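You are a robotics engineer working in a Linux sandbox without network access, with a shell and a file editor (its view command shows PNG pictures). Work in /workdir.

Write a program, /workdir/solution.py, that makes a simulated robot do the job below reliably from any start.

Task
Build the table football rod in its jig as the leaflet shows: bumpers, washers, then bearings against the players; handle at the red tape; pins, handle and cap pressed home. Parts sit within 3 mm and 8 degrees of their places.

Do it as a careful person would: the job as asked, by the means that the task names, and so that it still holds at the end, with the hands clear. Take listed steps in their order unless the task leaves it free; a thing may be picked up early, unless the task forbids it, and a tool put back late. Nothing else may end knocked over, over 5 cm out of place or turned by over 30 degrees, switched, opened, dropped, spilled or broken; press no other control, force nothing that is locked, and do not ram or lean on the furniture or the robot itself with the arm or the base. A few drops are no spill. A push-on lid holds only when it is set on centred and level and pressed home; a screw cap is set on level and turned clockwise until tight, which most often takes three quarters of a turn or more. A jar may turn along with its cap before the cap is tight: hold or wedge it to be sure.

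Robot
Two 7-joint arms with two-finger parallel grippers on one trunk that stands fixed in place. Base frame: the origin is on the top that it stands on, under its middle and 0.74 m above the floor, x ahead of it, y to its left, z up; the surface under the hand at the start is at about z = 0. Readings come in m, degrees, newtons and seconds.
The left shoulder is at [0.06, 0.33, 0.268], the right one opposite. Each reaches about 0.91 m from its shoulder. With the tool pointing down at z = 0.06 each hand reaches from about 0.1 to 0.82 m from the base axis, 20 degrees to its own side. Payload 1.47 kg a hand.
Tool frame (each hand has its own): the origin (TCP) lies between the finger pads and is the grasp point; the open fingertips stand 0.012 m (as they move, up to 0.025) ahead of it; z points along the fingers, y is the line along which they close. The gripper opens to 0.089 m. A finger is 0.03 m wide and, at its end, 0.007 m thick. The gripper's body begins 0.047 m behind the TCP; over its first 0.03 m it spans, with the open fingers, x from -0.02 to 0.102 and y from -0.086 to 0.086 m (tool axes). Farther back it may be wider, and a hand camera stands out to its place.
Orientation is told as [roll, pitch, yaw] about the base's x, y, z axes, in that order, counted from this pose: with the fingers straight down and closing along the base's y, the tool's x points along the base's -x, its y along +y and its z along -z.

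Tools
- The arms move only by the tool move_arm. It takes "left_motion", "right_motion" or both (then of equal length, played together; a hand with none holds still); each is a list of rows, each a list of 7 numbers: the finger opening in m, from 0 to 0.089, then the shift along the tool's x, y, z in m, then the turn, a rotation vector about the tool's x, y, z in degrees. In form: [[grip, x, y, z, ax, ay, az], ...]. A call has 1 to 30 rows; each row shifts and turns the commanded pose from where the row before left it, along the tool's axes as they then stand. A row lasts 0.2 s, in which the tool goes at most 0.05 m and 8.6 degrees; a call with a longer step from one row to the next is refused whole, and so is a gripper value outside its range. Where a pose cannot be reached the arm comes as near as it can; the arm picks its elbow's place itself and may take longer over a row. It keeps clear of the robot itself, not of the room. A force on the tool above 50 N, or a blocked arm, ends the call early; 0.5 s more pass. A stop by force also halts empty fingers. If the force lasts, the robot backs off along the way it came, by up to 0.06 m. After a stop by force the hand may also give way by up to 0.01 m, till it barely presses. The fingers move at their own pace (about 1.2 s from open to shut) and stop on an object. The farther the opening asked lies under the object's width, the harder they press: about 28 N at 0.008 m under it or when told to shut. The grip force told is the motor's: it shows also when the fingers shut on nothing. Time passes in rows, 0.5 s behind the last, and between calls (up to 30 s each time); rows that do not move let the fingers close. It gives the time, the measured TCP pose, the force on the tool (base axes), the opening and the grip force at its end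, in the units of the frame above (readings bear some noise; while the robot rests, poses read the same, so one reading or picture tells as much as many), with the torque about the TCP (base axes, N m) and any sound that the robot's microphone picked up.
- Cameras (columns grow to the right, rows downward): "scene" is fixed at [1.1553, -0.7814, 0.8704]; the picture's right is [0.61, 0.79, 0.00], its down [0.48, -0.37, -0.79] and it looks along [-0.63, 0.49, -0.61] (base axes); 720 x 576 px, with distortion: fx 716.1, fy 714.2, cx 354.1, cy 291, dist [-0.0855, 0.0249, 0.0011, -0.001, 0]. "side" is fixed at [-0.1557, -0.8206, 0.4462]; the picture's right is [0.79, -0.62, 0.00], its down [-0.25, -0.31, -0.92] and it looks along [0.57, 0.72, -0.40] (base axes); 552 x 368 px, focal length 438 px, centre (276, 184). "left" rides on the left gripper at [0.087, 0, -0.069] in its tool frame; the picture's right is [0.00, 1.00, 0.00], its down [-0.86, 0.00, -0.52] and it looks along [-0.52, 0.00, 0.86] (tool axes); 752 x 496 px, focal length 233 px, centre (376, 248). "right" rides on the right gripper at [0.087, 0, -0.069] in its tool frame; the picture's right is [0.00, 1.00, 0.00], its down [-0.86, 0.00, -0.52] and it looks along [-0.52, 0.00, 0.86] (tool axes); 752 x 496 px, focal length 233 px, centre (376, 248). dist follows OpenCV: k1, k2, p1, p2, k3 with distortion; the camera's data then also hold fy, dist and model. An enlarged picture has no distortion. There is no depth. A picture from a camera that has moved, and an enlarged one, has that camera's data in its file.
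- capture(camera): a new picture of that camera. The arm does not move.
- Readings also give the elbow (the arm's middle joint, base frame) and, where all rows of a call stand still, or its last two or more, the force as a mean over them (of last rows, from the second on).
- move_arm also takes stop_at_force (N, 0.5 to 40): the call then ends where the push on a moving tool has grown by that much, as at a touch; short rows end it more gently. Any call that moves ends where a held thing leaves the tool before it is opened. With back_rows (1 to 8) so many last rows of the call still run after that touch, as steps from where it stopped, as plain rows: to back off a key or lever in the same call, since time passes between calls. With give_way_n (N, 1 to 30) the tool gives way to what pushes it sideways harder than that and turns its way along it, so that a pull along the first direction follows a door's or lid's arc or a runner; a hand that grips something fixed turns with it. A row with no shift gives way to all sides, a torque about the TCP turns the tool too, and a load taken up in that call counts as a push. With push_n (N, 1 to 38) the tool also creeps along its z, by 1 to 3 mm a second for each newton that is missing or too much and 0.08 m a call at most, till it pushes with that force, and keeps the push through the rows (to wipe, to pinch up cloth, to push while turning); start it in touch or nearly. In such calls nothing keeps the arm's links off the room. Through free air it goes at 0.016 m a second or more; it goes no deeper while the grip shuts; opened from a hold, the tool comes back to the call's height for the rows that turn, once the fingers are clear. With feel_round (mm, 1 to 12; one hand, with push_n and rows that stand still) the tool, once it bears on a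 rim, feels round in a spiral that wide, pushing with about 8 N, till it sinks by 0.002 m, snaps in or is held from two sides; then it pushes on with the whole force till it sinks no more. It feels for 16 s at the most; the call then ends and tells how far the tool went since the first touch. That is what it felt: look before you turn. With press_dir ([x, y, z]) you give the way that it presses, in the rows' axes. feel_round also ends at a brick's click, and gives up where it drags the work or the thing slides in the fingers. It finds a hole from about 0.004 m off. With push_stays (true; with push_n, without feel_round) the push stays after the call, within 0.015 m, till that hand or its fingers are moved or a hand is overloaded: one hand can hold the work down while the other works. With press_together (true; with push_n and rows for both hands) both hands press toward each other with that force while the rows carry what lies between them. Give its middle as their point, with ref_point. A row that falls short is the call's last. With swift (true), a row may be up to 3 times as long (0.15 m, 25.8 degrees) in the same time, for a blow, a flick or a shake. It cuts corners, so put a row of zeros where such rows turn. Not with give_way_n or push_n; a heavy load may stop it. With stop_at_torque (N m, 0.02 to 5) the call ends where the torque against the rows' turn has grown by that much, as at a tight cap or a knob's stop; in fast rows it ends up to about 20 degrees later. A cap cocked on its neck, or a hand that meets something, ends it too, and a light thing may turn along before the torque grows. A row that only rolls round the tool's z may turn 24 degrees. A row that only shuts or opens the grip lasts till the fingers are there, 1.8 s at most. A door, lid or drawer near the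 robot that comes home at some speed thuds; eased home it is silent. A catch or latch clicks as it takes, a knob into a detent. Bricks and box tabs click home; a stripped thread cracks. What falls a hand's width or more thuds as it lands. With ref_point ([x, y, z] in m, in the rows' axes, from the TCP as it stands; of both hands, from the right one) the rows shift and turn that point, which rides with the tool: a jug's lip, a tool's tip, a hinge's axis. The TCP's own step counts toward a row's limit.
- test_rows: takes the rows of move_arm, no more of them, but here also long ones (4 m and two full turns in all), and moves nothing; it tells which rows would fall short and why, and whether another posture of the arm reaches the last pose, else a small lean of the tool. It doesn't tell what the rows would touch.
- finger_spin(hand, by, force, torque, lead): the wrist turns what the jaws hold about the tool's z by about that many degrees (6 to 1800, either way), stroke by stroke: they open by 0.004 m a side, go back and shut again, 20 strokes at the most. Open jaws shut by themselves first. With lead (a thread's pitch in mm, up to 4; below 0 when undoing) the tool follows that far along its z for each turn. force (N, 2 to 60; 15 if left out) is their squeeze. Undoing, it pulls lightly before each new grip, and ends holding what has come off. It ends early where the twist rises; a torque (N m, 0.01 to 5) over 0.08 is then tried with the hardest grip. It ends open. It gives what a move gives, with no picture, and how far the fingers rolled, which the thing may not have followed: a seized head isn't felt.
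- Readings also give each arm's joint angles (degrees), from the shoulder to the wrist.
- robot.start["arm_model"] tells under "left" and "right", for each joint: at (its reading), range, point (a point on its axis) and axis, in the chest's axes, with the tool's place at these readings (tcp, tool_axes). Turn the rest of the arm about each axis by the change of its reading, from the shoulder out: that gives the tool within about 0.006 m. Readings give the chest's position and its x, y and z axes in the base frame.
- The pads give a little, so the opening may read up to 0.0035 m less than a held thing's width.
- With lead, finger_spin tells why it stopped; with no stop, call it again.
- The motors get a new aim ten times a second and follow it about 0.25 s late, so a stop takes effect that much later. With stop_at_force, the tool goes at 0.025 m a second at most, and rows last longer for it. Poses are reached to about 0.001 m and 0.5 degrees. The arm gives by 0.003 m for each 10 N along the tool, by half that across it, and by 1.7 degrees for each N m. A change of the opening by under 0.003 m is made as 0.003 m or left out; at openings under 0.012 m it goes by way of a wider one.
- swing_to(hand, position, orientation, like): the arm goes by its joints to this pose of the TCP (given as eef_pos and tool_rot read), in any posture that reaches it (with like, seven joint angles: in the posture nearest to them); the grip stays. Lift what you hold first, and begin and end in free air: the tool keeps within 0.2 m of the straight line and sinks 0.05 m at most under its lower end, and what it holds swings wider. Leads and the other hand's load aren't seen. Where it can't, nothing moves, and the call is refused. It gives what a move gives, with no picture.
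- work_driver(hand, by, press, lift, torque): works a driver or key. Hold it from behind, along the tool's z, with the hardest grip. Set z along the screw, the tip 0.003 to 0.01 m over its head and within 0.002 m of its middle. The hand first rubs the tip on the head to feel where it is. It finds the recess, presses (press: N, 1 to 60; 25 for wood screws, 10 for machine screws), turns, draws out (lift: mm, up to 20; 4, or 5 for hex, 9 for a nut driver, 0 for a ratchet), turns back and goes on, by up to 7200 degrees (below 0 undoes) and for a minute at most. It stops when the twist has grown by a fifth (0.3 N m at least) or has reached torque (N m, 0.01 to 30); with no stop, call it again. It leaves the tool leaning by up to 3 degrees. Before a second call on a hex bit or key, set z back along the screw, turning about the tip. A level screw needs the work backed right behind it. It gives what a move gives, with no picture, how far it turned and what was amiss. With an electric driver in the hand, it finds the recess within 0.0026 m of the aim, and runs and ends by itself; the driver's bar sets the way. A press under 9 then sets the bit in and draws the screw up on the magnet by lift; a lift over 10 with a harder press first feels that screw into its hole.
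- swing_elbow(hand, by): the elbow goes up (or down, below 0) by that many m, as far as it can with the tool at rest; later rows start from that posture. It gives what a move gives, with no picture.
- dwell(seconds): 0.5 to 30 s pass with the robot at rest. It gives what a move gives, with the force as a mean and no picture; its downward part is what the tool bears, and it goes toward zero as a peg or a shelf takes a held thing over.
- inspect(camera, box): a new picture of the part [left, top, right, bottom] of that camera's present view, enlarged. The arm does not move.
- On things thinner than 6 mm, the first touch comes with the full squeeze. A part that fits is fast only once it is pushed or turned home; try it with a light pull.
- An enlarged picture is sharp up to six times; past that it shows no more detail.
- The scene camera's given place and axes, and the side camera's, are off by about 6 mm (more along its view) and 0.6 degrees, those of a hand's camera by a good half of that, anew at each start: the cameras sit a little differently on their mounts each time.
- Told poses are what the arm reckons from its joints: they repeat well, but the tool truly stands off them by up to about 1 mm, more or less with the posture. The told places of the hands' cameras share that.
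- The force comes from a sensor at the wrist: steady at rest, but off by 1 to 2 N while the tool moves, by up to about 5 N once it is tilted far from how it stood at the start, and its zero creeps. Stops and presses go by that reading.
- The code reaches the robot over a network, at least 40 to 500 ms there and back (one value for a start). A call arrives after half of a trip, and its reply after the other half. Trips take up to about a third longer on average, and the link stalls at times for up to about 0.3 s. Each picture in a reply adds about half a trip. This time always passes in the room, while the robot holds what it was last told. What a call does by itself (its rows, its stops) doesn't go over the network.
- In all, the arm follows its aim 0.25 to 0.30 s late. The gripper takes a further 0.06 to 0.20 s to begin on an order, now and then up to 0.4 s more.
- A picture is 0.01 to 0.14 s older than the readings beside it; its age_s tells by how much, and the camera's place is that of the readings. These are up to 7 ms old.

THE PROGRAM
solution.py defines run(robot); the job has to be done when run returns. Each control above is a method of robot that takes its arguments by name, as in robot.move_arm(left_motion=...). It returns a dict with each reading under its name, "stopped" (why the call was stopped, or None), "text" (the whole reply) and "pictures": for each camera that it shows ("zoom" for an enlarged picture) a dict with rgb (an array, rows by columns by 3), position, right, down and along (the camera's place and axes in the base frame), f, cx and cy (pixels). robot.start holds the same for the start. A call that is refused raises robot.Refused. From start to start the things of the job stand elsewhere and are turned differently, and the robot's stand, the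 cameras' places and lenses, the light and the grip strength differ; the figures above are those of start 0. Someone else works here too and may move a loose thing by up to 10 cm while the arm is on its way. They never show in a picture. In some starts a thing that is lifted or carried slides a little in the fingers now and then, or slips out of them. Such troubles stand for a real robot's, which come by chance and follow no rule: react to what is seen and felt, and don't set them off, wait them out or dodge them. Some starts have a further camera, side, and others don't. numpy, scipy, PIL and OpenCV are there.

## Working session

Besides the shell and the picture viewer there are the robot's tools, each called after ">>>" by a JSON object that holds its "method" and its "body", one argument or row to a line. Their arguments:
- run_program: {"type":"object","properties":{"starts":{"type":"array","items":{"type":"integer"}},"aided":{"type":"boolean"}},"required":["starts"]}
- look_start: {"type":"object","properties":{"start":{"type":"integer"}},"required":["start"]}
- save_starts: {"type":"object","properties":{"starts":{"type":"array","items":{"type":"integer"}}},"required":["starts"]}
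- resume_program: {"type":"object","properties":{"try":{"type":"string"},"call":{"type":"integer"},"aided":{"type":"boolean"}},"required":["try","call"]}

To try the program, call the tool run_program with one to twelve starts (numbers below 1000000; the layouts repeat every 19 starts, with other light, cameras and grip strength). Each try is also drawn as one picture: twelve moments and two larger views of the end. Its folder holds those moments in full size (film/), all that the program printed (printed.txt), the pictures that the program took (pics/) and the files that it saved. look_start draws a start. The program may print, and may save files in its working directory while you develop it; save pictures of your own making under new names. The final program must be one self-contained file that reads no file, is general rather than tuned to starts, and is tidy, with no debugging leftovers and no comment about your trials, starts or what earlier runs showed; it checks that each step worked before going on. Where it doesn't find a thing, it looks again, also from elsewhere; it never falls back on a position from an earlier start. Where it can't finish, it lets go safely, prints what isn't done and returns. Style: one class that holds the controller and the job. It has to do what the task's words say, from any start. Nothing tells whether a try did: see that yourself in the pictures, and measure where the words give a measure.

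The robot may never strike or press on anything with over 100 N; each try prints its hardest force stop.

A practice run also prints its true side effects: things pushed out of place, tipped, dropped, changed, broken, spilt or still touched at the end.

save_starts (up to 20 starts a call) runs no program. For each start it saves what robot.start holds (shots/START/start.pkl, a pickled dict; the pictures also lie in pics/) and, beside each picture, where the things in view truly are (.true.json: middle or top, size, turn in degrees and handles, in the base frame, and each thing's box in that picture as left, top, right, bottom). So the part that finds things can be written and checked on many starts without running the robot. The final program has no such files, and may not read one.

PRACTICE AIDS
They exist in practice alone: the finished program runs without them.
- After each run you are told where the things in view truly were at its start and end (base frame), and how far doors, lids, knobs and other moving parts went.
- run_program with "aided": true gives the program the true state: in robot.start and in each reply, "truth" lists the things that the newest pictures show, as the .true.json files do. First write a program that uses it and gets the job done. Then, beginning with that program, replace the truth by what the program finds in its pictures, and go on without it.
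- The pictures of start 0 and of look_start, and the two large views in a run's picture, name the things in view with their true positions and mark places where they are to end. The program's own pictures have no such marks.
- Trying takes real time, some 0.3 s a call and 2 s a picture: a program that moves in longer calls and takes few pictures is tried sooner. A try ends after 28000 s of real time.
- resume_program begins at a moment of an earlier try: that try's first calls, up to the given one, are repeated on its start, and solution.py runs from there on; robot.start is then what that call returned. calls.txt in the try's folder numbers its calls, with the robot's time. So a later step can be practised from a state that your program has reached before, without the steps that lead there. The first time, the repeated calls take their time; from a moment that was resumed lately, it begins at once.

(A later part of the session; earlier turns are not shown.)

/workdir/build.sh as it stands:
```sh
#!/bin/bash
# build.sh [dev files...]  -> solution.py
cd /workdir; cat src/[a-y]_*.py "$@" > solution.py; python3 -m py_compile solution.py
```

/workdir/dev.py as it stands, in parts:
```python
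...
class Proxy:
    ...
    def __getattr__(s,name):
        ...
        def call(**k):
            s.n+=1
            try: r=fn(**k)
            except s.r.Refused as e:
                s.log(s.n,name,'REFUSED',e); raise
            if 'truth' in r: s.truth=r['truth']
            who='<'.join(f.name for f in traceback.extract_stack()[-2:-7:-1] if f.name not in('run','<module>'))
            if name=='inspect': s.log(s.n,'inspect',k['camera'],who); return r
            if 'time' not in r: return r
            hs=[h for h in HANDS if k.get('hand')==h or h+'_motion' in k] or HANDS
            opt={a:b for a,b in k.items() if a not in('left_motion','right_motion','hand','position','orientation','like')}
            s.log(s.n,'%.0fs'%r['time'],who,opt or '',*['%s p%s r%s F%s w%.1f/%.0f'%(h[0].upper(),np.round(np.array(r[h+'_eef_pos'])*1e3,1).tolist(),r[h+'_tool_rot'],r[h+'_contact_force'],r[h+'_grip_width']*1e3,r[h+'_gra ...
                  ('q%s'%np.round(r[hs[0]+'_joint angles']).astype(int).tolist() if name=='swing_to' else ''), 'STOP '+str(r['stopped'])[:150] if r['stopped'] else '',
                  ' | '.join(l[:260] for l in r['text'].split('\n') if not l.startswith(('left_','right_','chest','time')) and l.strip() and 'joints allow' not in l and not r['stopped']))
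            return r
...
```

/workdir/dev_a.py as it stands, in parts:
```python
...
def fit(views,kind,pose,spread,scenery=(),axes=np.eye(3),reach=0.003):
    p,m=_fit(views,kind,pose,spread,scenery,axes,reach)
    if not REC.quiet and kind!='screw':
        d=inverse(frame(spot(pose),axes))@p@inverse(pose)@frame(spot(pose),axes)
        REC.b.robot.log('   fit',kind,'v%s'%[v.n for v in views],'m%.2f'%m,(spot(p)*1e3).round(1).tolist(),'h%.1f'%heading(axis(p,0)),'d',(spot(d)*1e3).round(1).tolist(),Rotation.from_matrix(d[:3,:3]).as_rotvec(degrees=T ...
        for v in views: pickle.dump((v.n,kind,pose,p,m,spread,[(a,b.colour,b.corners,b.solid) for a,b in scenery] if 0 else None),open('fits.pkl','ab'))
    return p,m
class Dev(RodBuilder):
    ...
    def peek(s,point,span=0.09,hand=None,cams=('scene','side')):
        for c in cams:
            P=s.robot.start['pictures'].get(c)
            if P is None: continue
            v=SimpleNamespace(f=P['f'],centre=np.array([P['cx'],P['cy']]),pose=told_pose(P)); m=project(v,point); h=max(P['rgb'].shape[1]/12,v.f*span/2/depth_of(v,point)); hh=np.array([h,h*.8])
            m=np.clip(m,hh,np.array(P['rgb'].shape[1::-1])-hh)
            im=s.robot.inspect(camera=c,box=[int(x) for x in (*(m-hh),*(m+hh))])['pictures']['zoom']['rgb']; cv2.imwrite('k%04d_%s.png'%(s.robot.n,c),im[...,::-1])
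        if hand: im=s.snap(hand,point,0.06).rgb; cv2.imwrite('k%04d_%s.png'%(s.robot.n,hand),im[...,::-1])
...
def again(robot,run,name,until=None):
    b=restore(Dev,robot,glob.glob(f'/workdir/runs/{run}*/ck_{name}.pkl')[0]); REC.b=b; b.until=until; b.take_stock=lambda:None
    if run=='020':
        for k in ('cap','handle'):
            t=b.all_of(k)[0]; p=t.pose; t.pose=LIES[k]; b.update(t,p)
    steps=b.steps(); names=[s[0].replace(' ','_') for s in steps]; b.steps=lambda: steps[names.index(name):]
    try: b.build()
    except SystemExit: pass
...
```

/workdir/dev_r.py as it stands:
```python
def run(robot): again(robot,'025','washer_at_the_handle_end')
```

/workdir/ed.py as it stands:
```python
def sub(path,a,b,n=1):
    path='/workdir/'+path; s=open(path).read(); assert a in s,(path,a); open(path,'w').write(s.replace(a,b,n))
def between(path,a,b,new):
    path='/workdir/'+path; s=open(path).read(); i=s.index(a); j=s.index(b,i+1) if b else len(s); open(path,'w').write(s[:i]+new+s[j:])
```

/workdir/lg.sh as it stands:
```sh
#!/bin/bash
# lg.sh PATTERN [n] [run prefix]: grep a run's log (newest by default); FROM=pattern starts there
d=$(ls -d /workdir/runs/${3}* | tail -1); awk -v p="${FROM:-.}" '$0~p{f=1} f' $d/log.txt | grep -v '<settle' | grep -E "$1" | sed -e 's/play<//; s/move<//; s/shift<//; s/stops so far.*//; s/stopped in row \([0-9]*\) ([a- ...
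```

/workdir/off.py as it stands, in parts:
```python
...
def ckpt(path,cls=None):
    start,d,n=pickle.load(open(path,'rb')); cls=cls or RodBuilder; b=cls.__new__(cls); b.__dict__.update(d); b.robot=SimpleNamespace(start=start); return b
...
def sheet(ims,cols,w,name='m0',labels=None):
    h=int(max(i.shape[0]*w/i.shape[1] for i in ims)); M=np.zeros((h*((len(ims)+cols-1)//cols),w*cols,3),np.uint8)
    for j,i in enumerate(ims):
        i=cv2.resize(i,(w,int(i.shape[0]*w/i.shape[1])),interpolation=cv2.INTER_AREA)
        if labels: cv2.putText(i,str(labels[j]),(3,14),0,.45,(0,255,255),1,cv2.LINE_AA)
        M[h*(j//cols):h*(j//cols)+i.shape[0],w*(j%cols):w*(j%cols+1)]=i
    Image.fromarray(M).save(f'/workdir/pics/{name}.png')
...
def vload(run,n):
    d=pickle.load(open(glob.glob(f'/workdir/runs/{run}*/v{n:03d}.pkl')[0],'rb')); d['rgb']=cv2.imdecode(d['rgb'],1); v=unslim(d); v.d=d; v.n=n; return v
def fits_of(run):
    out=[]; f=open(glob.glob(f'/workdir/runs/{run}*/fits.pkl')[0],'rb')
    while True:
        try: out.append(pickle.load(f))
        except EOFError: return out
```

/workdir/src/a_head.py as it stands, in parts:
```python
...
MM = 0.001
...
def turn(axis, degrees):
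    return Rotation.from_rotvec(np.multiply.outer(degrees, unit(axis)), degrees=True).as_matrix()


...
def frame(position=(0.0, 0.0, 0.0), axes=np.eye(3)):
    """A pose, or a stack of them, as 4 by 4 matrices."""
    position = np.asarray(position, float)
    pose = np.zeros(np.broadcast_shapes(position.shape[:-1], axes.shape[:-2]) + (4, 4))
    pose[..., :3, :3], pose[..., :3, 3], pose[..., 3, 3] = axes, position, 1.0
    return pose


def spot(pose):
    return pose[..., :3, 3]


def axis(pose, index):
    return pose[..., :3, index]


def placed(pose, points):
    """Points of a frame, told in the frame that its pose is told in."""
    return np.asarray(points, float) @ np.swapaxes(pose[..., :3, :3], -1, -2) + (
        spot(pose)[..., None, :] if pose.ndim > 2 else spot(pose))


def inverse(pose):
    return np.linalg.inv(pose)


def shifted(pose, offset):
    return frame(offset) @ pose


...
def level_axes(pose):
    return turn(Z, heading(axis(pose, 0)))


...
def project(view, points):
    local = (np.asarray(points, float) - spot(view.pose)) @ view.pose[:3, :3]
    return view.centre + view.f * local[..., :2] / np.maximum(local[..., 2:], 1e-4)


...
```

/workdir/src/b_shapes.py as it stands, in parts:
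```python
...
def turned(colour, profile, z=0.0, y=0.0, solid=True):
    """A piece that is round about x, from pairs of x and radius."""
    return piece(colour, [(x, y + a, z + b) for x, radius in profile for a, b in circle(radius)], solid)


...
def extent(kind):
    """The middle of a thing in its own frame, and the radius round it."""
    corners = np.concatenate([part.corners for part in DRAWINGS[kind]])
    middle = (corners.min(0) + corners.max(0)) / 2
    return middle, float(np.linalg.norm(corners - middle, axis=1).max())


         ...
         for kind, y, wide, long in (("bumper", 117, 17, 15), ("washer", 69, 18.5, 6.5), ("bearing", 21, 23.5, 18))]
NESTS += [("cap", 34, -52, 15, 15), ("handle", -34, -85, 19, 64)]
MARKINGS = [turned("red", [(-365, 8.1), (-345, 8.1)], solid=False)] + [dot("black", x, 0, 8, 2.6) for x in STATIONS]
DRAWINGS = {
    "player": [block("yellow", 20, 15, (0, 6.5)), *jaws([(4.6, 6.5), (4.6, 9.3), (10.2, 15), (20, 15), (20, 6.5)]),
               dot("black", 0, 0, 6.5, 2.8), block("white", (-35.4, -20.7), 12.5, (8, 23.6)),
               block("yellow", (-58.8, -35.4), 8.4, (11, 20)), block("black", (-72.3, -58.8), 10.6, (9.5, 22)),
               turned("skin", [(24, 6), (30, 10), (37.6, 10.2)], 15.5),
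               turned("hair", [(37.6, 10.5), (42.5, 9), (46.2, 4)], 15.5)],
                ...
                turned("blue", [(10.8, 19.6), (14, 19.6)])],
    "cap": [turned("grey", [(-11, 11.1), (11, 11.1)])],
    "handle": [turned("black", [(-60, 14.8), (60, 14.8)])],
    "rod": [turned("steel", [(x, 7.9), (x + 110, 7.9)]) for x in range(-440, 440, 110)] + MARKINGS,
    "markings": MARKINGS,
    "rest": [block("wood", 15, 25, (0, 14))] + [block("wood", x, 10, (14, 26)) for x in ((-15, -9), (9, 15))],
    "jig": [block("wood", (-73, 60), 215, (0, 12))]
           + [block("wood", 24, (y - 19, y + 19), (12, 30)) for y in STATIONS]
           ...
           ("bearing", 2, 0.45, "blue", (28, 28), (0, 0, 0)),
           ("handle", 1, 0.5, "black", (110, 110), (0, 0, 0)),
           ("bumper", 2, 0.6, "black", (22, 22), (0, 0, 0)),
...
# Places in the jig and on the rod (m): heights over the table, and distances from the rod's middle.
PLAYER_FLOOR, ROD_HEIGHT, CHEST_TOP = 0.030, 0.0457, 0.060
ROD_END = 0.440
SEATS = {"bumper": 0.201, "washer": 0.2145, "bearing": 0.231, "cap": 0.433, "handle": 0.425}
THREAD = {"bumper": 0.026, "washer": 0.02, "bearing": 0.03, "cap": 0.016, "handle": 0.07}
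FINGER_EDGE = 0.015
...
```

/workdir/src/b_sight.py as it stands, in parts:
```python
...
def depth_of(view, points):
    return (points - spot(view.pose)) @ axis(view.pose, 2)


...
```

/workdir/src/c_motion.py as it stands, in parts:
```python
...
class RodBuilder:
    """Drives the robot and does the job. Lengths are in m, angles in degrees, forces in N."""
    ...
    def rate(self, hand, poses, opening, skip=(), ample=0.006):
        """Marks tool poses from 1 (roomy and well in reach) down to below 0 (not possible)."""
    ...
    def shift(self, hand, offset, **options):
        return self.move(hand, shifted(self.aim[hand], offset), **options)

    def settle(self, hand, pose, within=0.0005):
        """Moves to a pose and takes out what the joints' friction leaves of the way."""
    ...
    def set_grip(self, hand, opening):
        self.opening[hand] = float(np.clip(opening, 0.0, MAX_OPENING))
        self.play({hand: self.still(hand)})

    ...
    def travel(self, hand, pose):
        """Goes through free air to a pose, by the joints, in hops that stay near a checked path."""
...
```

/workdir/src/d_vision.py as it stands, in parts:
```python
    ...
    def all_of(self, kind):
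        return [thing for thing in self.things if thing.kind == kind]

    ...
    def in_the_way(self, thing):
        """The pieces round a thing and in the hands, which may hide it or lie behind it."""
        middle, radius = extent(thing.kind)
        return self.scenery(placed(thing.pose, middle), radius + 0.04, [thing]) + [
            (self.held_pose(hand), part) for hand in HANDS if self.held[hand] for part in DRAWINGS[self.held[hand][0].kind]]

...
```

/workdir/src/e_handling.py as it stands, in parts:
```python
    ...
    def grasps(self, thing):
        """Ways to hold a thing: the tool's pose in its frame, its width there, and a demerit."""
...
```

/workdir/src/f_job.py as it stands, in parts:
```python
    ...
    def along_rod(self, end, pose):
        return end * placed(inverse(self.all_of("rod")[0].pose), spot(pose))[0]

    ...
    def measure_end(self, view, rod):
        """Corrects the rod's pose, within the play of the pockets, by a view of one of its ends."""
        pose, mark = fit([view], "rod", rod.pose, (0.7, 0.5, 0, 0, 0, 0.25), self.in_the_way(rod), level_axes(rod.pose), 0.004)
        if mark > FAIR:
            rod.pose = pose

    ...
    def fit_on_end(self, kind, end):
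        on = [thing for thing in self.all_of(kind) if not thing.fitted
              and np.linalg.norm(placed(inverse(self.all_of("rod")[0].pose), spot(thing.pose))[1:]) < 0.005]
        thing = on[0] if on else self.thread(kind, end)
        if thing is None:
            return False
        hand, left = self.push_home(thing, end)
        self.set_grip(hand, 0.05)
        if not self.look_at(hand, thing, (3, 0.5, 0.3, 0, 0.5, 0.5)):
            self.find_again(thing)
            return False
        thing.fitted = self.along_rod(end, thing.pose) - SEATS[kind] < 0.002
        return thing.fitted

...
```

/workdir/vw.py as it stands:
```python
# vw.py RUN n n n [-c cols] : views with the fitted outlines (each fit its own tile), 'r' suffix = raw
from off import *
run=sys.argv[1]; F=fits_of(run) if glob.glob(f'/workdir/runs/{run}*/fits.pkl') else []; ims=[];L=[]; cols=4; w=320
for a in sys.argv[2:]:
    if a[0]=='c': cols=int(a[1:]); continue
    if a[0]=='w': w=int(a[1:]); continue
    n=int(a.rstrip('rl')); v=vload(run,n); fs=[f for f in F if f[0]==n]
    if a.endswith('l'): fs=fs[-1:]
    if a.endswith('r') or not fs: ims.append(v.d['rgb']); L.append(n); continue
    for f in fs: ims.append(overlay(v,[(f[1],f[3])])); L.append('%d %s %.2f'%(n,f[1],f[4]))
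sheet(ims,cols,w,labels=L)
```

```bash
cd /workdir && W=150 CUT=head ./lg.sh 'fit (washer|bearing)|STEP|thread.*N>|push_home.*STOP|limit' 46; python3 vw.py 026 76l 81l 84l 87l 77l 82l 85l 88l
```

```text
   fit washer v[75] m0.75 [405.1,-317.6,20.5] h-89.9 d [0,0.5,0] [0,0.0,-0.1]
   fit washer v[75] m0.75 [405.1,-317.6,20.5] h-89.9 d [0,0.5,0] [0,0.0,-0.1]
   fit washer v[76] m0.74 [309.2,-515.6,96.5] h90.0 d [-0.1,-0.1,-0.3] [0,0.2,0]
   fit washer v[76] m0.74 [309.2,-516.1,96.9] h90.0 d [0.1,-0.1,-0.7] [0,6.5,0]
795 1165s push_home<fit_on_end <5.0N> R p[310.0,-301.5,61.6] r[-0.1,0,90.0] F[0.3,-0.4,0.6] w21.1/0  STOP r11
   fit washer v[77] m0.85 [309.8,-284.6,46.0] h90.1 d [0.1,0.4,0] [0,-0.1,0]
   fit washer v[77] m0.85 [309.8,-284.6,46.1] h90.1 d [1.6,0.4,0.1] [0,-0.1,0]
STEP washer at the handle end True
   fit washer v[78] m0.79 [473.1,-317.7,20.5] h-90.0 d [0,0.9,0] [0,0.0,0.4]
   fit washer v[78] m0.79 [473.1,-317.7,20.5] h-89.9 d [0,-0.6,0] [0,0.0,0.4]
   fit washer v[79] m0.90 [139.5,0.6,65.1] h120.0 d [-0.8,-0.1,-0.6] [0,-0.3,0.1]
   fit washer v[79] m0.90 [139.6,0.4,65.3] h120.0 d [-0.7,-0.1,-0.8] [0,-0.5,0.1]
   fit washer v[80] m0.89 [139.7,0.5,14.5] h120.1 d [0.6,0,0.0] [0,0.0,0.1]
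   fit washer v[80] m0.89 [139.7,0.5,14.5] h120.5 d [0.6,0,0.0] [0,0.0,-7.5]
   fit washer v[81] m0.56 [308.6,377.3,95.8] h-90.1 d [1.0,0,0.4] [0,0.6,0]
   fit washer v[81] m0.53 [308.4,375.4,93.9] h-91.1 d [-0.3,-0.1,0.7] [0,-10.6,0]
866 1274s push_home<fit_on_end <5.0N> L p[310.2,161.2,61.5] r[0.1,-0.1,-90.2] F[-0.4,1.6,-0.4] w21.1/0  STOP r12
   fit washer v[82] m0.82 [309.6,145.6,46.0] h-90.1 d [-1.3,-0.6,0] [0,-0.1,0]
   fit washer v[82] m0.82 [309.6,145.6,46.0] h-90.1 d [0.2,-0.6,0] [0,-0.1,0]
STEP washer at the cap end True
   fit bearing v[83] m0.82 [472.3,-366.4,25.6] h89.9 d [-1.2,0,0.0] [0,0.0,-0.1]
   fit bearing v[83] m0.82 [472.3,-366.4,25.6] h89.9 d [0.3,0,0.0] [0,0.0,-0.1]
   fit bearing v[84] m0.92 [309.1,-529.0,95.6] h90.0 d [0.4,0.2,0.3] [0,-0.2,-0.1]
   fit bearing v[84] m0.92 [309.2,-528.9,95.5] h90.1 d [0.7,0.2,-1.2] [0,-6.3,-0.2]
904 1333s push_home<fit_on_end <5.0N> R p[309.0,-329.7,61.7] r[-0.1,0,89.9] F[0.2,-0.8,0.4] w21.1/0  STOP r11
   fit bearing v[85] m0.88 [309.0,-300.8,46.0] h89.8 d [1.0,0.1,0] [0,0.1,0]
   fit bearing v[85] m0.88 [309.0,-300.8,46.0] h89.8 d [1.0,0.1,0] [0,0.1,0]
STEP bearing at the handle end True
   fit bearing v[86] m0.89 [404.4,-366.7,25.6] h-90.2 d [1.6,0.1,0] [0,0.0,-0.1]
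   fit bearing v[86] m0.89 [404.4,-366.7,25.6] h-90.2 d [0.2,0.1,0] [0,0.0,-0.1]
   fit bearing v[87] m0.81 [311.2,387.6,95.9] h-90.0 d [-0.3,0.1,-0.1] [0,0,-0.1]
   fit bearing v[87] m0.81 [311.2,387.5,96.0] h-90.0 d [0.2,0.1,1.2] [0,0.2,-0.1]
950 1405s push_home<fit_on_end <5.0N> L p[312.1,189.5,61.5] r[0,0.0,-90.3] F[-0.6,1.2,0.5] w21.1/0  STOP r12
   fit bearing v[88] m0.82 [310.7,162.3,45.9] h-90.4 d [-2.0,-0.9,-0.1] [0,0.1,0]
   fit bearing v[88] m0.82 [310.7,162.3,45.9] h-90.5 d [-0.5,-0.9,-0.1] [0,0.1,-0.1]
STEP bearing at the cap end False
967 1426s push_home<fit_on_end <5.0N> L p[311.5,189.4,61.7] r[0,0.0,-90.3] F[-0.2,1.2,0.4] w21.1/0  STOP r15
   fit bearing v[89] m0.81 [310.7,162.3,45.9] h-90.4 d [-2.1,-0.9,-0.1] [0,0.1,-0.1]
   fit bearing v[89] m0.81 [310.7,162.3,45.9] h-90.5 d [-0.7,-0.9,-0.1] [0,0,-0.1]
STEP bearing at the cap end False
984 1445s push_home<fit_on_end <5.0N> L p[311.9,189.4,61.8] r[0.1,-0.1,-90.3] F[-0.4,1.0,0.4] w21.1/0  STOP r13
   fit bearing v[90] m0.82 [310.7,162.3,45.9] h-90.4 d [-2.1,-0.9,-0.1] [0,0.1,0]
   fit bearing v[90] m0.82 [310.7,162.3,45.9] h-90.4 d [-0.6,-0.9,-0.1] [0,0.1,0]
STEP bearing at the cap end False
1005 1469s push_home<fit_on_end <5.0N> L p[311.6,189.4,61.8] r[0,0.0,-90.3] F[-0.6,1.2,0.1] w21.1/1  STOP r15
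   fit bearing v[91] m0.81 [310.6,162.1,45.9] h-90.4 d [-1.9,-0.9,-0.1] [0,0,0]
```

View /workdir/pics/m0.png

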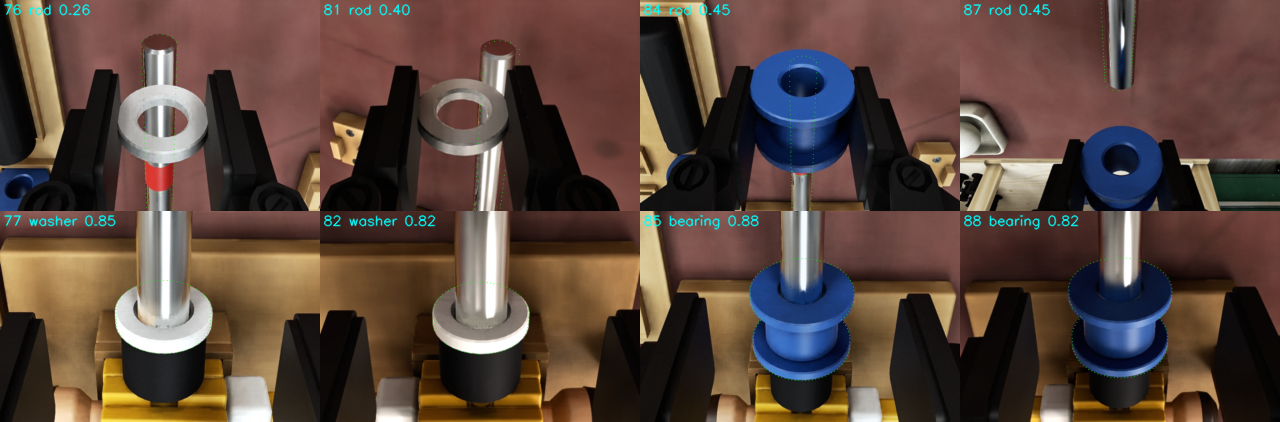

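```bash
cd /workdir && cat >> off.py <<'E'
def big(v,kind,pose,r=0.022,at=None,gamma=.6,cut=0,draw=True):
    c=placed(pose,extent(kind)[0] if at is None else at); m=project(v,c); R=v.f*r/depth_of(v,c); k=300/R
    A=np.array([[k,0,300-m[0]*k],[0,k,300-m[1]*k]]); im=cv2.warpAffine(v.d['rgb'],A,(600,600),flags=cv2.INTER_CUBIC); im=(255*(im/255.)**gamma).astype(np.uint8)
    for part in DRAWINGS[kind]*draw:
        if depth_of(v,placed(pose,part.corners)).min()<.02: continue
        p=project(v,placed(pose,part.corners))@A[:,:2].T+A[:,2]; h=cv2.convexHull((p*16).astype(np.int32)); cv2.polylines(im,[h],True,(0,255,0),1,cv2.LINE_AA,4)
    return im[:,cut:600-cut]
E
python3 - <<'E'
from off import *
ims=[]
for n,e in ((76,-1),(81,1),(87,1)):
    f=[f for f in fits_of('026') if f[0]==n and f[1]=='rod'][0]; v=vload('026',n)
    ims+= [big(v,'rod',f[3],0.04,X*e*.415,cut=190,draw=d) for d in (0,1)]
sheet(ims,6,210)
E
```

```text
(no output)
```

View /workdir/pics/m0.png

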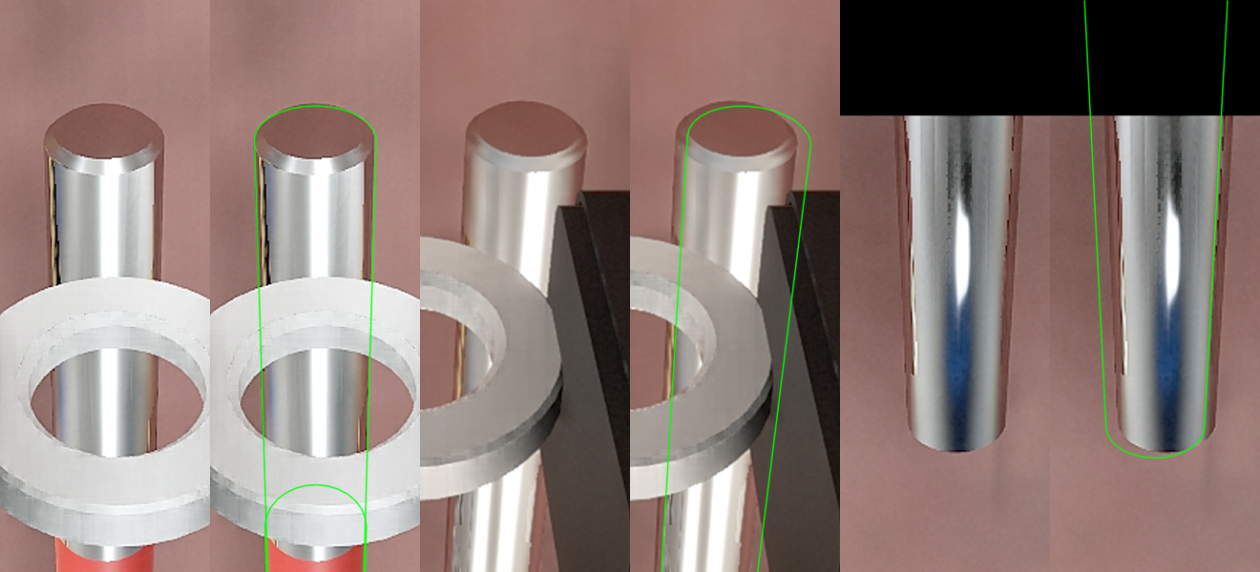

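```bash
cd /workdir && python3 - <<'E'
from ed import *
sub('src/b_shapes.py','''    "markings": MARKINGS,
''','''    "markings": MARKINGS,
    "gleam": [turned("steel", [(x, 6.4), (x + 55, 6.4)]) for x in range(-440, 440, 55)],
''')
sub('src/f_job.py','''        """Corrects the rod's pose, within the play of the pockets, by a view of one of its ends."""
        pose, mark = fit([view], "rod", rod.pose, (0.7, 0.5, 0, 0, 0, 0.25),''','''        """Corrects the rod's pose, within the play of the pockets, by the bright band on one of its ends."""
        pose, mark = fit([view], "gleam", rod.pose, (0, 0.5, 0, 0, 0, 0.25),''')
sub('src/f_job.py','''        thing.fitted = self.along_rod(end, thing.pose) - SEATS[kind] < 0.002
''','''        thing.fitted = left < 0.0025 and self.along_rod(end, thing.pose) - SEATS[kind] < 0.005
''')
sub('src/b_shapes.py','0.030, 0.0457, 0.060','0.030, 0.0455, 0.060')
E
python3 - <<'E'
from off import *
b=ckpt('/workdir/runs/026_start0/ck_washer_at_the_handle_end.pkl')
for n,e in ((76,-1),(81,1),(84,-1),(87,1)):
    f=[f for f in fits_of('026') if f[0]==n and f[1]=='rod'][0]; v=vload('026',n)
    for (t,(nm,k,p)) in zip(b.things,v.d['things']): t.pose=p
    h=v.hand; nm,g=v.d['held'][h]; th=[t for t in b.things if t.name==nm][0]; th.pose=v.d['tool']@inverse(g)
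    rod=b.all_of('rod')[0]
    out=[]
    for dy in (-.3,0,.3):
        p0=frame([.31,-.0705,.0455],turn(Z,90+dy)); p,m=fit([v],'gleam',p0,(0,.5,0,0,0,.25),b.in_the_way(rod),level_axes(p0),.004); out.append((round(placed(p,X*e*.44)[0]*1e3,1),round(m,2)))
    print(n,out)
E
echo "def run(robot): again(robot,'026','bearing_at_the_cap_end')" > dev_r.py; ./build.sh dev.py dev_a.py dev_r.py; grep CHECKP runs/026*/log.txt
```

```text
76 [(np.float64(310.8), 0.36), (np.float64(310.9), 0.35), (np.float64(311.0), 0.35)]
81 [(np.float64(308.5), 0.67), (np.float64(308.4), 0.66), (np.float64(308.4), 0.66)]
84 [(np.float64(309.2), 0.56), (np.float64(310.0), 0.48), (np.float64(310.5), 0.42)]
87 [(np.float64(311.3), 0.82), (np.float64(311.3), 0.82), (np.float64(311.3), 0.82)]
CHECKPOINT ck_washer_at_the_handle_end 756
CHECKPOINT ck_washer_at_the_cap_end 799
CHECKPOINT ck_bearing_at_the_handle_end 870
CHECKPOINT ck_bearing_at_the_cap_end 908
```

>>> {"method": "resume_program", "body": {
  "try": "026_start0",
  "call": 908
}}

```text
start 0: the program ran to its end; ended at 1626 s after 210 calls; force stops 0; side effects: none; picture: runs/027_start0/film.png
truly, at the start (base frame, m): football player middle [0.297, 0.191, 0.013], turned -80.0 degrees; player chest middle [0.409, -0.06, 0.007], turned 160.0 degrees; football player middle [0.39, 0.269, 0.013], turned -92.0 degrees; player chest middle [0.125, 0.084, 0.007], turned 155.0 degrees; football player middle [0.366, 0.362, 0.013], turned -84.0 degrees; player chest middle [0.454, -0.184, 0.007], turned 79.0 degrees; player rod middle [0.188, -0.07, 0.022], turned 90.0 degrees; rod bumper middle [0.405, -0.27, 0.019], turned 90.0 degrees; rod bumper middle [0.473, -0.27, 0.019], turned 90.0 degrees; rod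 washer middle [0.405, -0.318, 0.021], turned 90.0 degrees; rod washer middle [0.473, -0.318, 0.021], turned 90.0 degrees; rod bearing middle [0.405, -0.366, 0.025], turned -126.0 degrees; rod bearing middle [0.473, -0.366, 0.025], turned -126.0 degrees; end cap middle [0.473, -0.439, 0.017], turned -90.0 degrees; push pin middle [0.572, -0.318, 0.004], turned 173.0 degrees; push pin middle [0.611, -0.364, 0.004], turned 61.0 degrees
truly, at the end (base frame, m): football player middle [0.296, -0.069, 0.043], turned -90.0 degrees; player chest middle [0.31, -0.07, 0.053], turned -90.0 degrees; football player middle [0.297, -0.239, 0.043], turned -90.0 degrees; player chest middle [0.309, 0.1, 0.053], turned 90.0 degrees; football player middle [0.296, 0.1, 0.043], turned -90.0 degrees; player chest middle [0.31, -0.239, 0.053], turned -90.0 degrees; player rod middle [0.31, -0.069, 0.045], turned 0.0 degrees; rod bumper middle [0.31, -0.271, 0.045], turned 0.0 degrees; rod bumper middle [0.309, 0.133, 0.045], turned -180.0 degrees; rod washer middle [0.311, -0.285, 0.045], turned 0.0 degrees; rod washer middle [0.309, 0.147, 0.045], turned -180.0 degrees; rod bearing middle [0.309, 0.163, 0.045], turned 0.0 degrees; rod bearing middle [0.311, -0.301, 0.045], turned 0.0 degrees; end cap middle [0.309, 0.366, 0.045], turned -180.0 degrees; push pin middle [0.31, 0.101, 0.05], turned -59.0 degrees; push pin middle [0.311, -0.239, 0.051], turned -76.0 degrees
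```

```bash
cd /workdir; FROM='ck_cap' W=150 CUT=head ./lg.sh 'PLAN|fit |STEP|press|DETECT|thread.*N>|LOST|push_home.*STOP|set_grip<pick' 70
```

```text
  PLAN cap 1 right via [140.   0.  11.] 0.41 w22 dem0.00
969 1431s set_grip<pick<fetch<thread  R p[180.7,-600.1,270.1] r[0,0.1,119.9] F[-0.1,0.4,0] w42.0/0   
   fit cap v[89] m0.67 [472.7,-438.7,17.1] h-89.9 d [0.7,0.5,0] [0,0.0,0.3]
   fit cap v[89] m0.68 [472.6,-438.7,17.1] h-89.9 d [-0.8,0.5,0] [0,0.0,0.3]
987 1454s set_grip<pick<fetch<thread  R p[472.8,-438.5,37.7] r[0,-0.2,-89.9] F[0.3,0.5,0.8] w22.3/27   
   fit cap v[90] m0.52 [139.6,-1.2,61.3] h-89.9 d [-1.1,0,0.1] [0,0.1,0]
   fit cap v[90] m0.53 [139.6,-0.6,61.5] h-89.9 d [-0.4,0,1.5] [0,2.3,0]
  PLAN cap 1 left direct 1.18 w22 dem0.00
1006 1481s set_grip<pick<fetch<thread  L p[180.3,600.4,270.2] r[0,-0.2,-120.0] F[-0.9,-0.5,-0.3] w42.0/0   
   fit cap v[91] m0.74 [140.2,0.6,11.1] h-90.2 d [-0.6,0.2,0] [0,0.0,-0.2]
   fit cap v[91] m0.74 [140.2,0.6,11.1] h-90.2 d [-0.6,0.2,0] [0,0.0,-0.2]
1021 1500s set_grip<pick<fetch<thread  L p[140.3,0.7,31.1] r[-0.1,0,89.6] F[-0.6,-0.1,0.1] w22.1/27   
   fit cap v[92] m0.86 [311.4,384.1,96.2] h-90.1 d [-0.1,-0.2,0.1] [0,0,0]
   fit cap v[92] m0.64 [311.2,383.5,96.2] h-82.0 d [0.4,0,0.1] [0,-1.9,-0.3]
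   fit gleam v[92] m0.82 [309.7,-70.8,46.0] h90.0 d [0,0.2,0] [0,0,0.2]
1046 1533s push_home<fit_on_end <5.0N> L p[309.9,389.5,61.4] r[0,0.0,90.1] F[-1.0,1.3,0.1] w0.0/22  STOP r12
1047 1534s press<push_home  L p[310.7,389.1,61.8] r[-0.2,-0.4,90.2] F[-1.3,13.2,0] w0.0/22   
1048 1535s press<push_home  L p[311.2,388.7,62.3] r[-0.3,-0.6,90.3] F[-1.7,22.1,0.6] w0.0/22   
1049 1536s press<push_home  L p[311.6,388.2,62.7] r[-0.3,-0.8,90.5] F[-1.7,30.1,0.3] w0.0/22   
1050 1537s press<push_home  L p[312.0,388.1,63.0] r[-0.4,-0.8,90.5] F[-1.1,29.8,0.5] w0.0/22   
1051 1538s press<push_home  L p[312.3,388.1,63.1] r[-0.4,-0.9,90.5] F[-1.6,33.6,0.5] w0.0/22   
   fit cap v[93] m0.67 [311.1,362.4,46.0] h-90.0 d [-0.2,1.4,0] [0,0,0]
   fit cap v[93] m0.67 [311.1,362.4,46.0] h-90.0 d [-0.2,1.4,0] [0,0,0]
STEP cap True
  PLAN handle 1 right direct 0.72 w30 dem0.00
1059 1548s set_grip<pick<fetch<thread  R p[180.0,-600.2,270.0] r[0.1,0.1,120.1] F[0,0.3,1.0] w49.7/0   
   fit handle v[94] m0.72 [404.3,-456.7,20.8] h89.9 d [0.5,0,0] [0,0.0,-0.2]
   fit handle v[94] m0.72 [404.3,-456.8,20.8] h89.9 d [1.9,0,0] [0,0.0,-0.2]
1075 1567s set_grip<pick<fetch<thread  R p[404.6,-457.0,38.2] r[0.1,-0.1,-89.9] F[0.1,0.4,0.6] w28.1/17   
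   fit handle v[95] m0.53 [310.3,-574.9,94.8] h90.2 d [-0.2,0,0.9] [0,0.1,-0.1]
   fit handle v[95] m0.54 [310.3,-575.3,94.4] h90.2 d [-0.6,0,1.3] [0,-0.1,-0.1]
   fit gleam v[95] m0.73 [309.6,-70.8,46.0] h89.9 d [0,0.0,0] [0,0,-0.1]
1103 1608s press<push_home  R p[309.6,-565.2,62.2] r[0.3,-0.2,-90.1] F[-0.5,-5.3,0.7] w0.0/22   
1104 1609s press<push_home  R p[309.9,-564.7,63.5] r[0.5,-0.6,-90.2] F[-0.1,-11.0,0.2] w0.0/22   
1105 1610s press<push_home  R p[310.0,-563.6,64.0] r[0.6,-0.7,-90.4] F[-1.3,-16.0,0.2] w0.0/22   heard: snap | 
1106 1612s press<push_home  R p[310.3,-563.4,64.3] r[0.7,-0.9,-90.5] F[-1.4,-21.4,-0.9] w0.0/22   
1107 1612s press<push_home  R p[310.5,-563.5,65.2] r[0.8,-1.1,-90.6] F[-0.9,-25.0,-0.9] w0.0/22   
1108 1613s press<push_home  R p[310.7,-563.4,65.4] r[0.8,-1.1,-90.7] F[-1.9,-26.8,-0.8] w0.0/22   
1109 1614s press<push_home  R p[310.4,-563.1,66.3] r[0.9,-1.2,-90.8] F[-1.0,-27.9,-0.8] w0.0/22   
1110 1615s press<push_home  R p[310.7,-563.1,66.3] r[0.9,-1.2,-90.8] F[-2.5,-29.6,0] w0.0/22   
1111 1616s press<push_home  R p[310.7,-563.0,66.5] r[1.0,-1.3,-90.8] F[-1.6,-30.9,-0.5] w0.0/23   
1112 1617s press<push_home  R p[310.9,-563.0,66.7] r[1.0,-1.4,-90.9] F[-2.5,-32.9,-0.7] w0.0/22   
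   fit handle v[96] m0.78 [310.7,-495.7,46.0] h90.0 d [0.2,-1.7,0] [0,0,0.1]
   fit handle v[96] m0.74 [310.7,-502.2,46.0] h90.0 d [1.1,-1.7,0] [0,0,0.1]
STEP handle True
```

```bash
cd /workdir && grep -n "heard" runs/02[2567]*/log.txt | cut -c1-60,150-260; FROM='ck_cap' W=150 ./lg.sh 'thread <|thread<.*N>|push_home.*N>' 12; python3 - <<'E'
from off import *
F=fits_of('027'); ims=[]
for n,k,r in ((89,'cap',.03),(93,'cap',.03),(94,'handle',.09),(95,'handle',.09),(96,'handle',.09)):
    f=[f for f in F if f[0]==n and f[1]==k][0]; ims.append(big(vload('027',n),k,f[3],r,cut=150,gamma=.5))
sheet(ims,5,256)
E
```

```text
runs/022_start0/log.txt:46:461 700s play<move<shift<press_pi28.3] w0.0/22   heard: snap
runs/027_start0/log.txt:240:1105 1610s play<move<shift<pressard: snap | stops so far: 2, the hardest at 50 N
```

View /workdir/pics/m0.png

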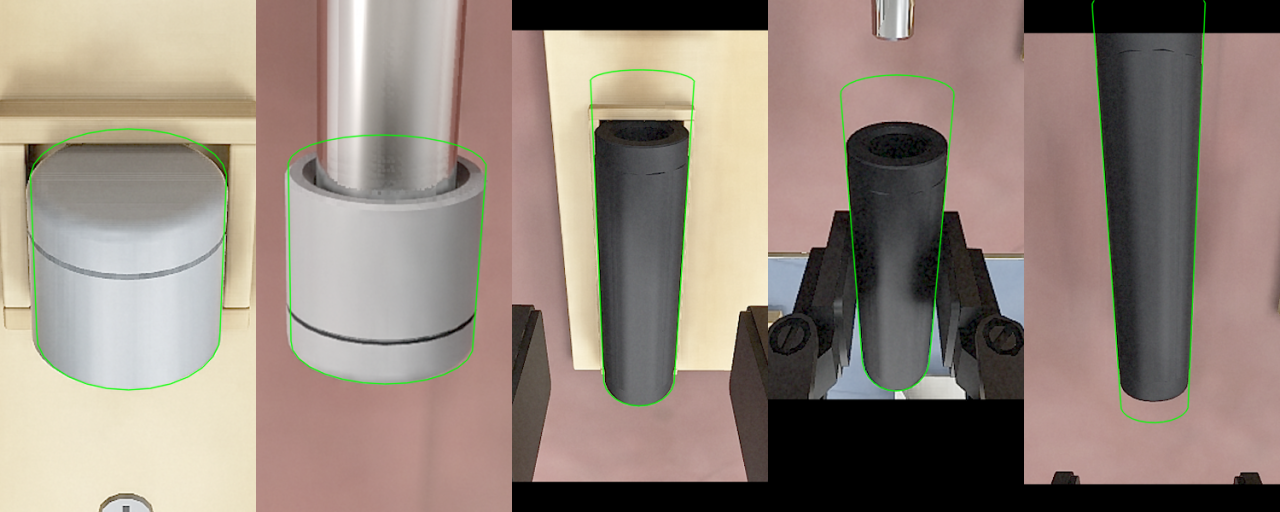

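```bash
cd /workdir && python3 - <<'E'
from ed import *
sub('dev.py',"and 'joints allow' not in l and not r['stopped']))","and 'joints allow' not in l and 'stops so far' not in l and (not r['stopped'] or 'heard' in l)))")
E
FROM='ck_cap' W=150 ./lg.sh '(thread|push_home).*stop_at' 12; sed -n '1036,1046p' runs/027_start0/calls.txt | tail -3; python3 - <<'E'
from off import *
F=fits_of('027')
for k,ns,Ls,r in (('handle',(94,95),(104,106,108,110,112,114),14.8),('cap',(89,91,92),(19,20,21,22),11.1)):
  for n in ns:
    f=[f for f in F if f[0]==n and f[1]==k][0]; v=vload('027',n); out=[]
    for L in Ls:
        DRAWINGS[k]=[turned(DRAWINGS[k][0].colour,[(-L/2,r),(L/2,r)])]
        p0=f[3]@frame(X*(L-(120 if k=='handle' else 22))/2*MM*(1 if k=='handle' else .5))
        p,m=fit([v],k,p0,(2,.5,0,0,0,.5),(),level_axes(p0),.003); out.append((L,round(m,2),round(float(spot(p)[1]*1e3),1)))
    print(k,n,out)
E
```

```text
1032 1516s thread<fit_on_end <6.0N> L p[316.7,369.0,64.7] r[19.9,0,89.9] F[-0.5,0.2,-0.1] w22.1/28   
1033 1517s thread<fit_on_end <6.0N> L p[316.2,364.0,65.1] r[19.9,-0.1,89.9] F[-0.7,1.6,-1.1] w22.1/27   
1041 1526s push_home<fit_on_end <5.0N> L p[309.3,398.4,61.6] r[0,0.1,90.1] F[-0.7,-0.4,0.2] w0.0/22   
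1046 1533s push_home<fit_on_end <5.0N> L p[309.9,389.5,61.4] r[0,0.0,90.1] F[-1.0,1.3,0.1] w0.0/22  STOP r12
1085 1582s thread<fit_on_end <6.0N> R p[308.8,-559.4,64.4] r[0.1,0,-90.4] F[-0.3,0.3,0] w28.1/17   
1086 1586s thread<fit_on_end <6.0N> R p[309.2,-502.2,64.5] r[0.1,0,-90.4] F[0.3,0.6,-0.1] w28.1/16   
1094 1598s push_home<fit_on_end <5.0N> R p[307.9,-585.3,60.9] r[0.1,0,-90.0] F[0.1,0.7,0.8] w0.0/20   
1101 1604s push_home<fit_on_end <5.0N> R p[309.2,-579.0,61.2] r[0.2,0,-90.0] F[-0.4,-0.2,0.6] w0.0/22   
1102 1607s push_home<fit_on_end <5.0N> R p[308.5,-566.8,61.3] r[0.1,0,-89.9] F[-0.1,0,0.5] w0.0/22   
1044 1529.2 s move_arm
1045 1530.1 s move_arm
1046 1533.1 s move_arm
handle 94 [(104, 0.89, -464.3), (106, 0.83, -464.4), (108, 0.74, -465.1), (110, 0.79, -461.6), (112, 0.78, -460.6), (114, 0.76, -459.7)]
handle 95 [(104, 0.83, -582.1), (106, 0.82, -583.0), (108, 0.73, -583.9), (110, 0.57, -580.0), (112, 0.57, -579.0), (114, 0.56, -577.9)]
cap 89 [(19, 0.61, -440.0), (20, 0.6, -439.7), (21, 0.61, -439.2), (22, 0.57, -438.7)]
cap 91 [(19, 0.49, 0.2), (20, 0.68, 0.6), (21, 0.78, 0.5), (22, 0.74, 0.6)]
cap 92 [(19, 0.77, 382.6), (20, 0.78, 383.1), (21, 0.87, 383.6), (22, 0.86, 384.1)]
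```

```bash
cd /workdir && grep CHECKP runs/027*/log.txt; python3 - <<'E'
from ed import *
sub('src/b_shapes.py','[(-11, 11.1), (11, 11.1)]','[(-10.5, 11.1), (10.5, 11.1)]')
sub('src/b_shapes.py','[(-60, 14.8), (60, 14.8)]','[(-52.5, 14.8), (52.5, 14.8)]')
sub('src/b_shapes.py','("handle", -34, -85, 19, 64)','("handle", -34, -77.5, 19, 56.5)')
sub('src/b_shapes.py','(110, 110)','(100, 100)')
sub('src/b_shapes.py','"cap": 0.433, "handle": 0.425','"cap": 0.4345, "handle": 0.4175')
sub('src/b_shapes.py','"cap": 0.016, "handle": 0.07','"cap": 0.013, "handle": 0.066')
E
cat > dev_r.py <<'E'
_f=RodBuilder.fit_on_end
def fe(self,kind,end):
    r=_f(self,kind,end); th=self.all_of(kind)[0]; hand='left' if end>0 else 'right'
    self.peek(spot(th.pose),0.12,cams=('scene',))
    way=[w for w in self.grasps(th) if w.exact and w.demerit==0]
    tools=np.array([th.pose@w.pose for w in way]); k=self.rate(hand,tools,0.04,[th]+self.all_of('rod')).argmax(); tool=tools[k]
    self.set_grip(hand,0.044); self.travel(hand,shifted(tool,Z*.04)); self.settle(hand,tool); self.set_grip(hand,way[k].width-.008)
    for _ in range(4): self.shift(hand,-axis(th.pose,0)*0.001)
    self.set_grip(hand,0.044); self.shift(hand,Z*.05)
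    return r
RodBuilder.fit_on_end=fe
def run(robot): again(robot,'027','cap')
E
./build.sh dev.py dev_a.py dev_r.py
```

```text
CHECKPOINT ck_bearing_at_the_cap_end 908
CHECKPOINT ck_cap 965
CHECKPOINT ck_handle 1055
```

>>> {"method": "resume_program", "body": {
  "try": "027_start0",
  "call": 965
}}

```text
start 0: the program ran to its end; ended at 1841 s after 350 calls; force stops 0; side effects: none; picture: runs/028_start0/film.png
truly, at the start (base frame, m): football player middle [0.297, 0.191, 0.013], turned -80.0 degrees; player chest middle [0.409, -0.06, 0.007], turned 160.0 degrees; football player middle [0.39, 0.269, 0.013], turned -92.0 degrees; player chest middle [0.125, 0.084, 0.007], turned 155.0 degrees; football player middle [0.366, 0.362, 0.013], turned -84.0 degrees; player chest middle [0.454, -0.184, 0.007], turned 79.0 degrees; player rod middle [0.188, -0.07, 0.022], turned 90.0 degrees; rod bumper middle [0.405, -0.27, 0.019], turned 90.0 degrees; rod bumper middle [0.473, -0.27, 0.019], turned 90.0 degrees; rod washer middle [0.405, -0.318, 0.021], turned 90.0 degrees; rod washer middle [0.473, -0.318, 0.021], turned 90.0 degrees; rod bearing middle [0.405, -0.366, 0.025], turned -126.0 degrees; rod bearing middle [0.473, -0.366, 0.025], turned -126.0 degrees; end cap middle [0.473, -0.439, 0.017], turned -90.0 degrees; push pin middle [0.572, -0.318, 0.004], turned 173.0 degrees; push pin middle [0.611, -0.364, 0.004], turned 61.0 degrees
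truly, at the end (base frame, m): football player middle [0.296, -0.071, 0.043], turned -90.0 degrees; player chest middle [0.31, -0.071, 0.053], turned -90.0 degrees; football player middle [0.296, -0.241, 0.043], turned -90.0 degrees; player chest middle [0.309, 0.099, 0.053], turned 91.0 degrees; football player middle [0.296, 0.099, 0.043], turned -90.0 degrees; player chest middle [0.31, -0.24, 0.053], turned -90.0 degrees; player rod middle [0.31, -0.071, 0.045], turned 0.0 degrees; rod bumper middle [0.31, -0.273, 0.045], turned 0.0 degrees; rod bumper middle [0.309, 0.131, 0.045], turned -180.0 degrees; rod washer middle [0.31, -0.287, 0.045], turned 0.0 degrees; rod washer middle [0.309, 0.144, 0.045], turned -180.0 degrees; rod bearing middle [0.309, 0.161, 0.045], turned 0.0 degrees; rod bearing middle [0.31, -0.304, 0.045], turned 0.0 degrees; end cap middle [0.309, 0.367, 0.045], turned -162.0 degrees; push pin middle [0.31, 0.099, 0.05], turned -59.0 degrees; push pin middle [0.31, -0.241, 0.051], turned -76.0 degrees
handle again
handle again
handle again
handle again
handle again
handle again
Stopped: handle did not pass its check. Not done: handle
```

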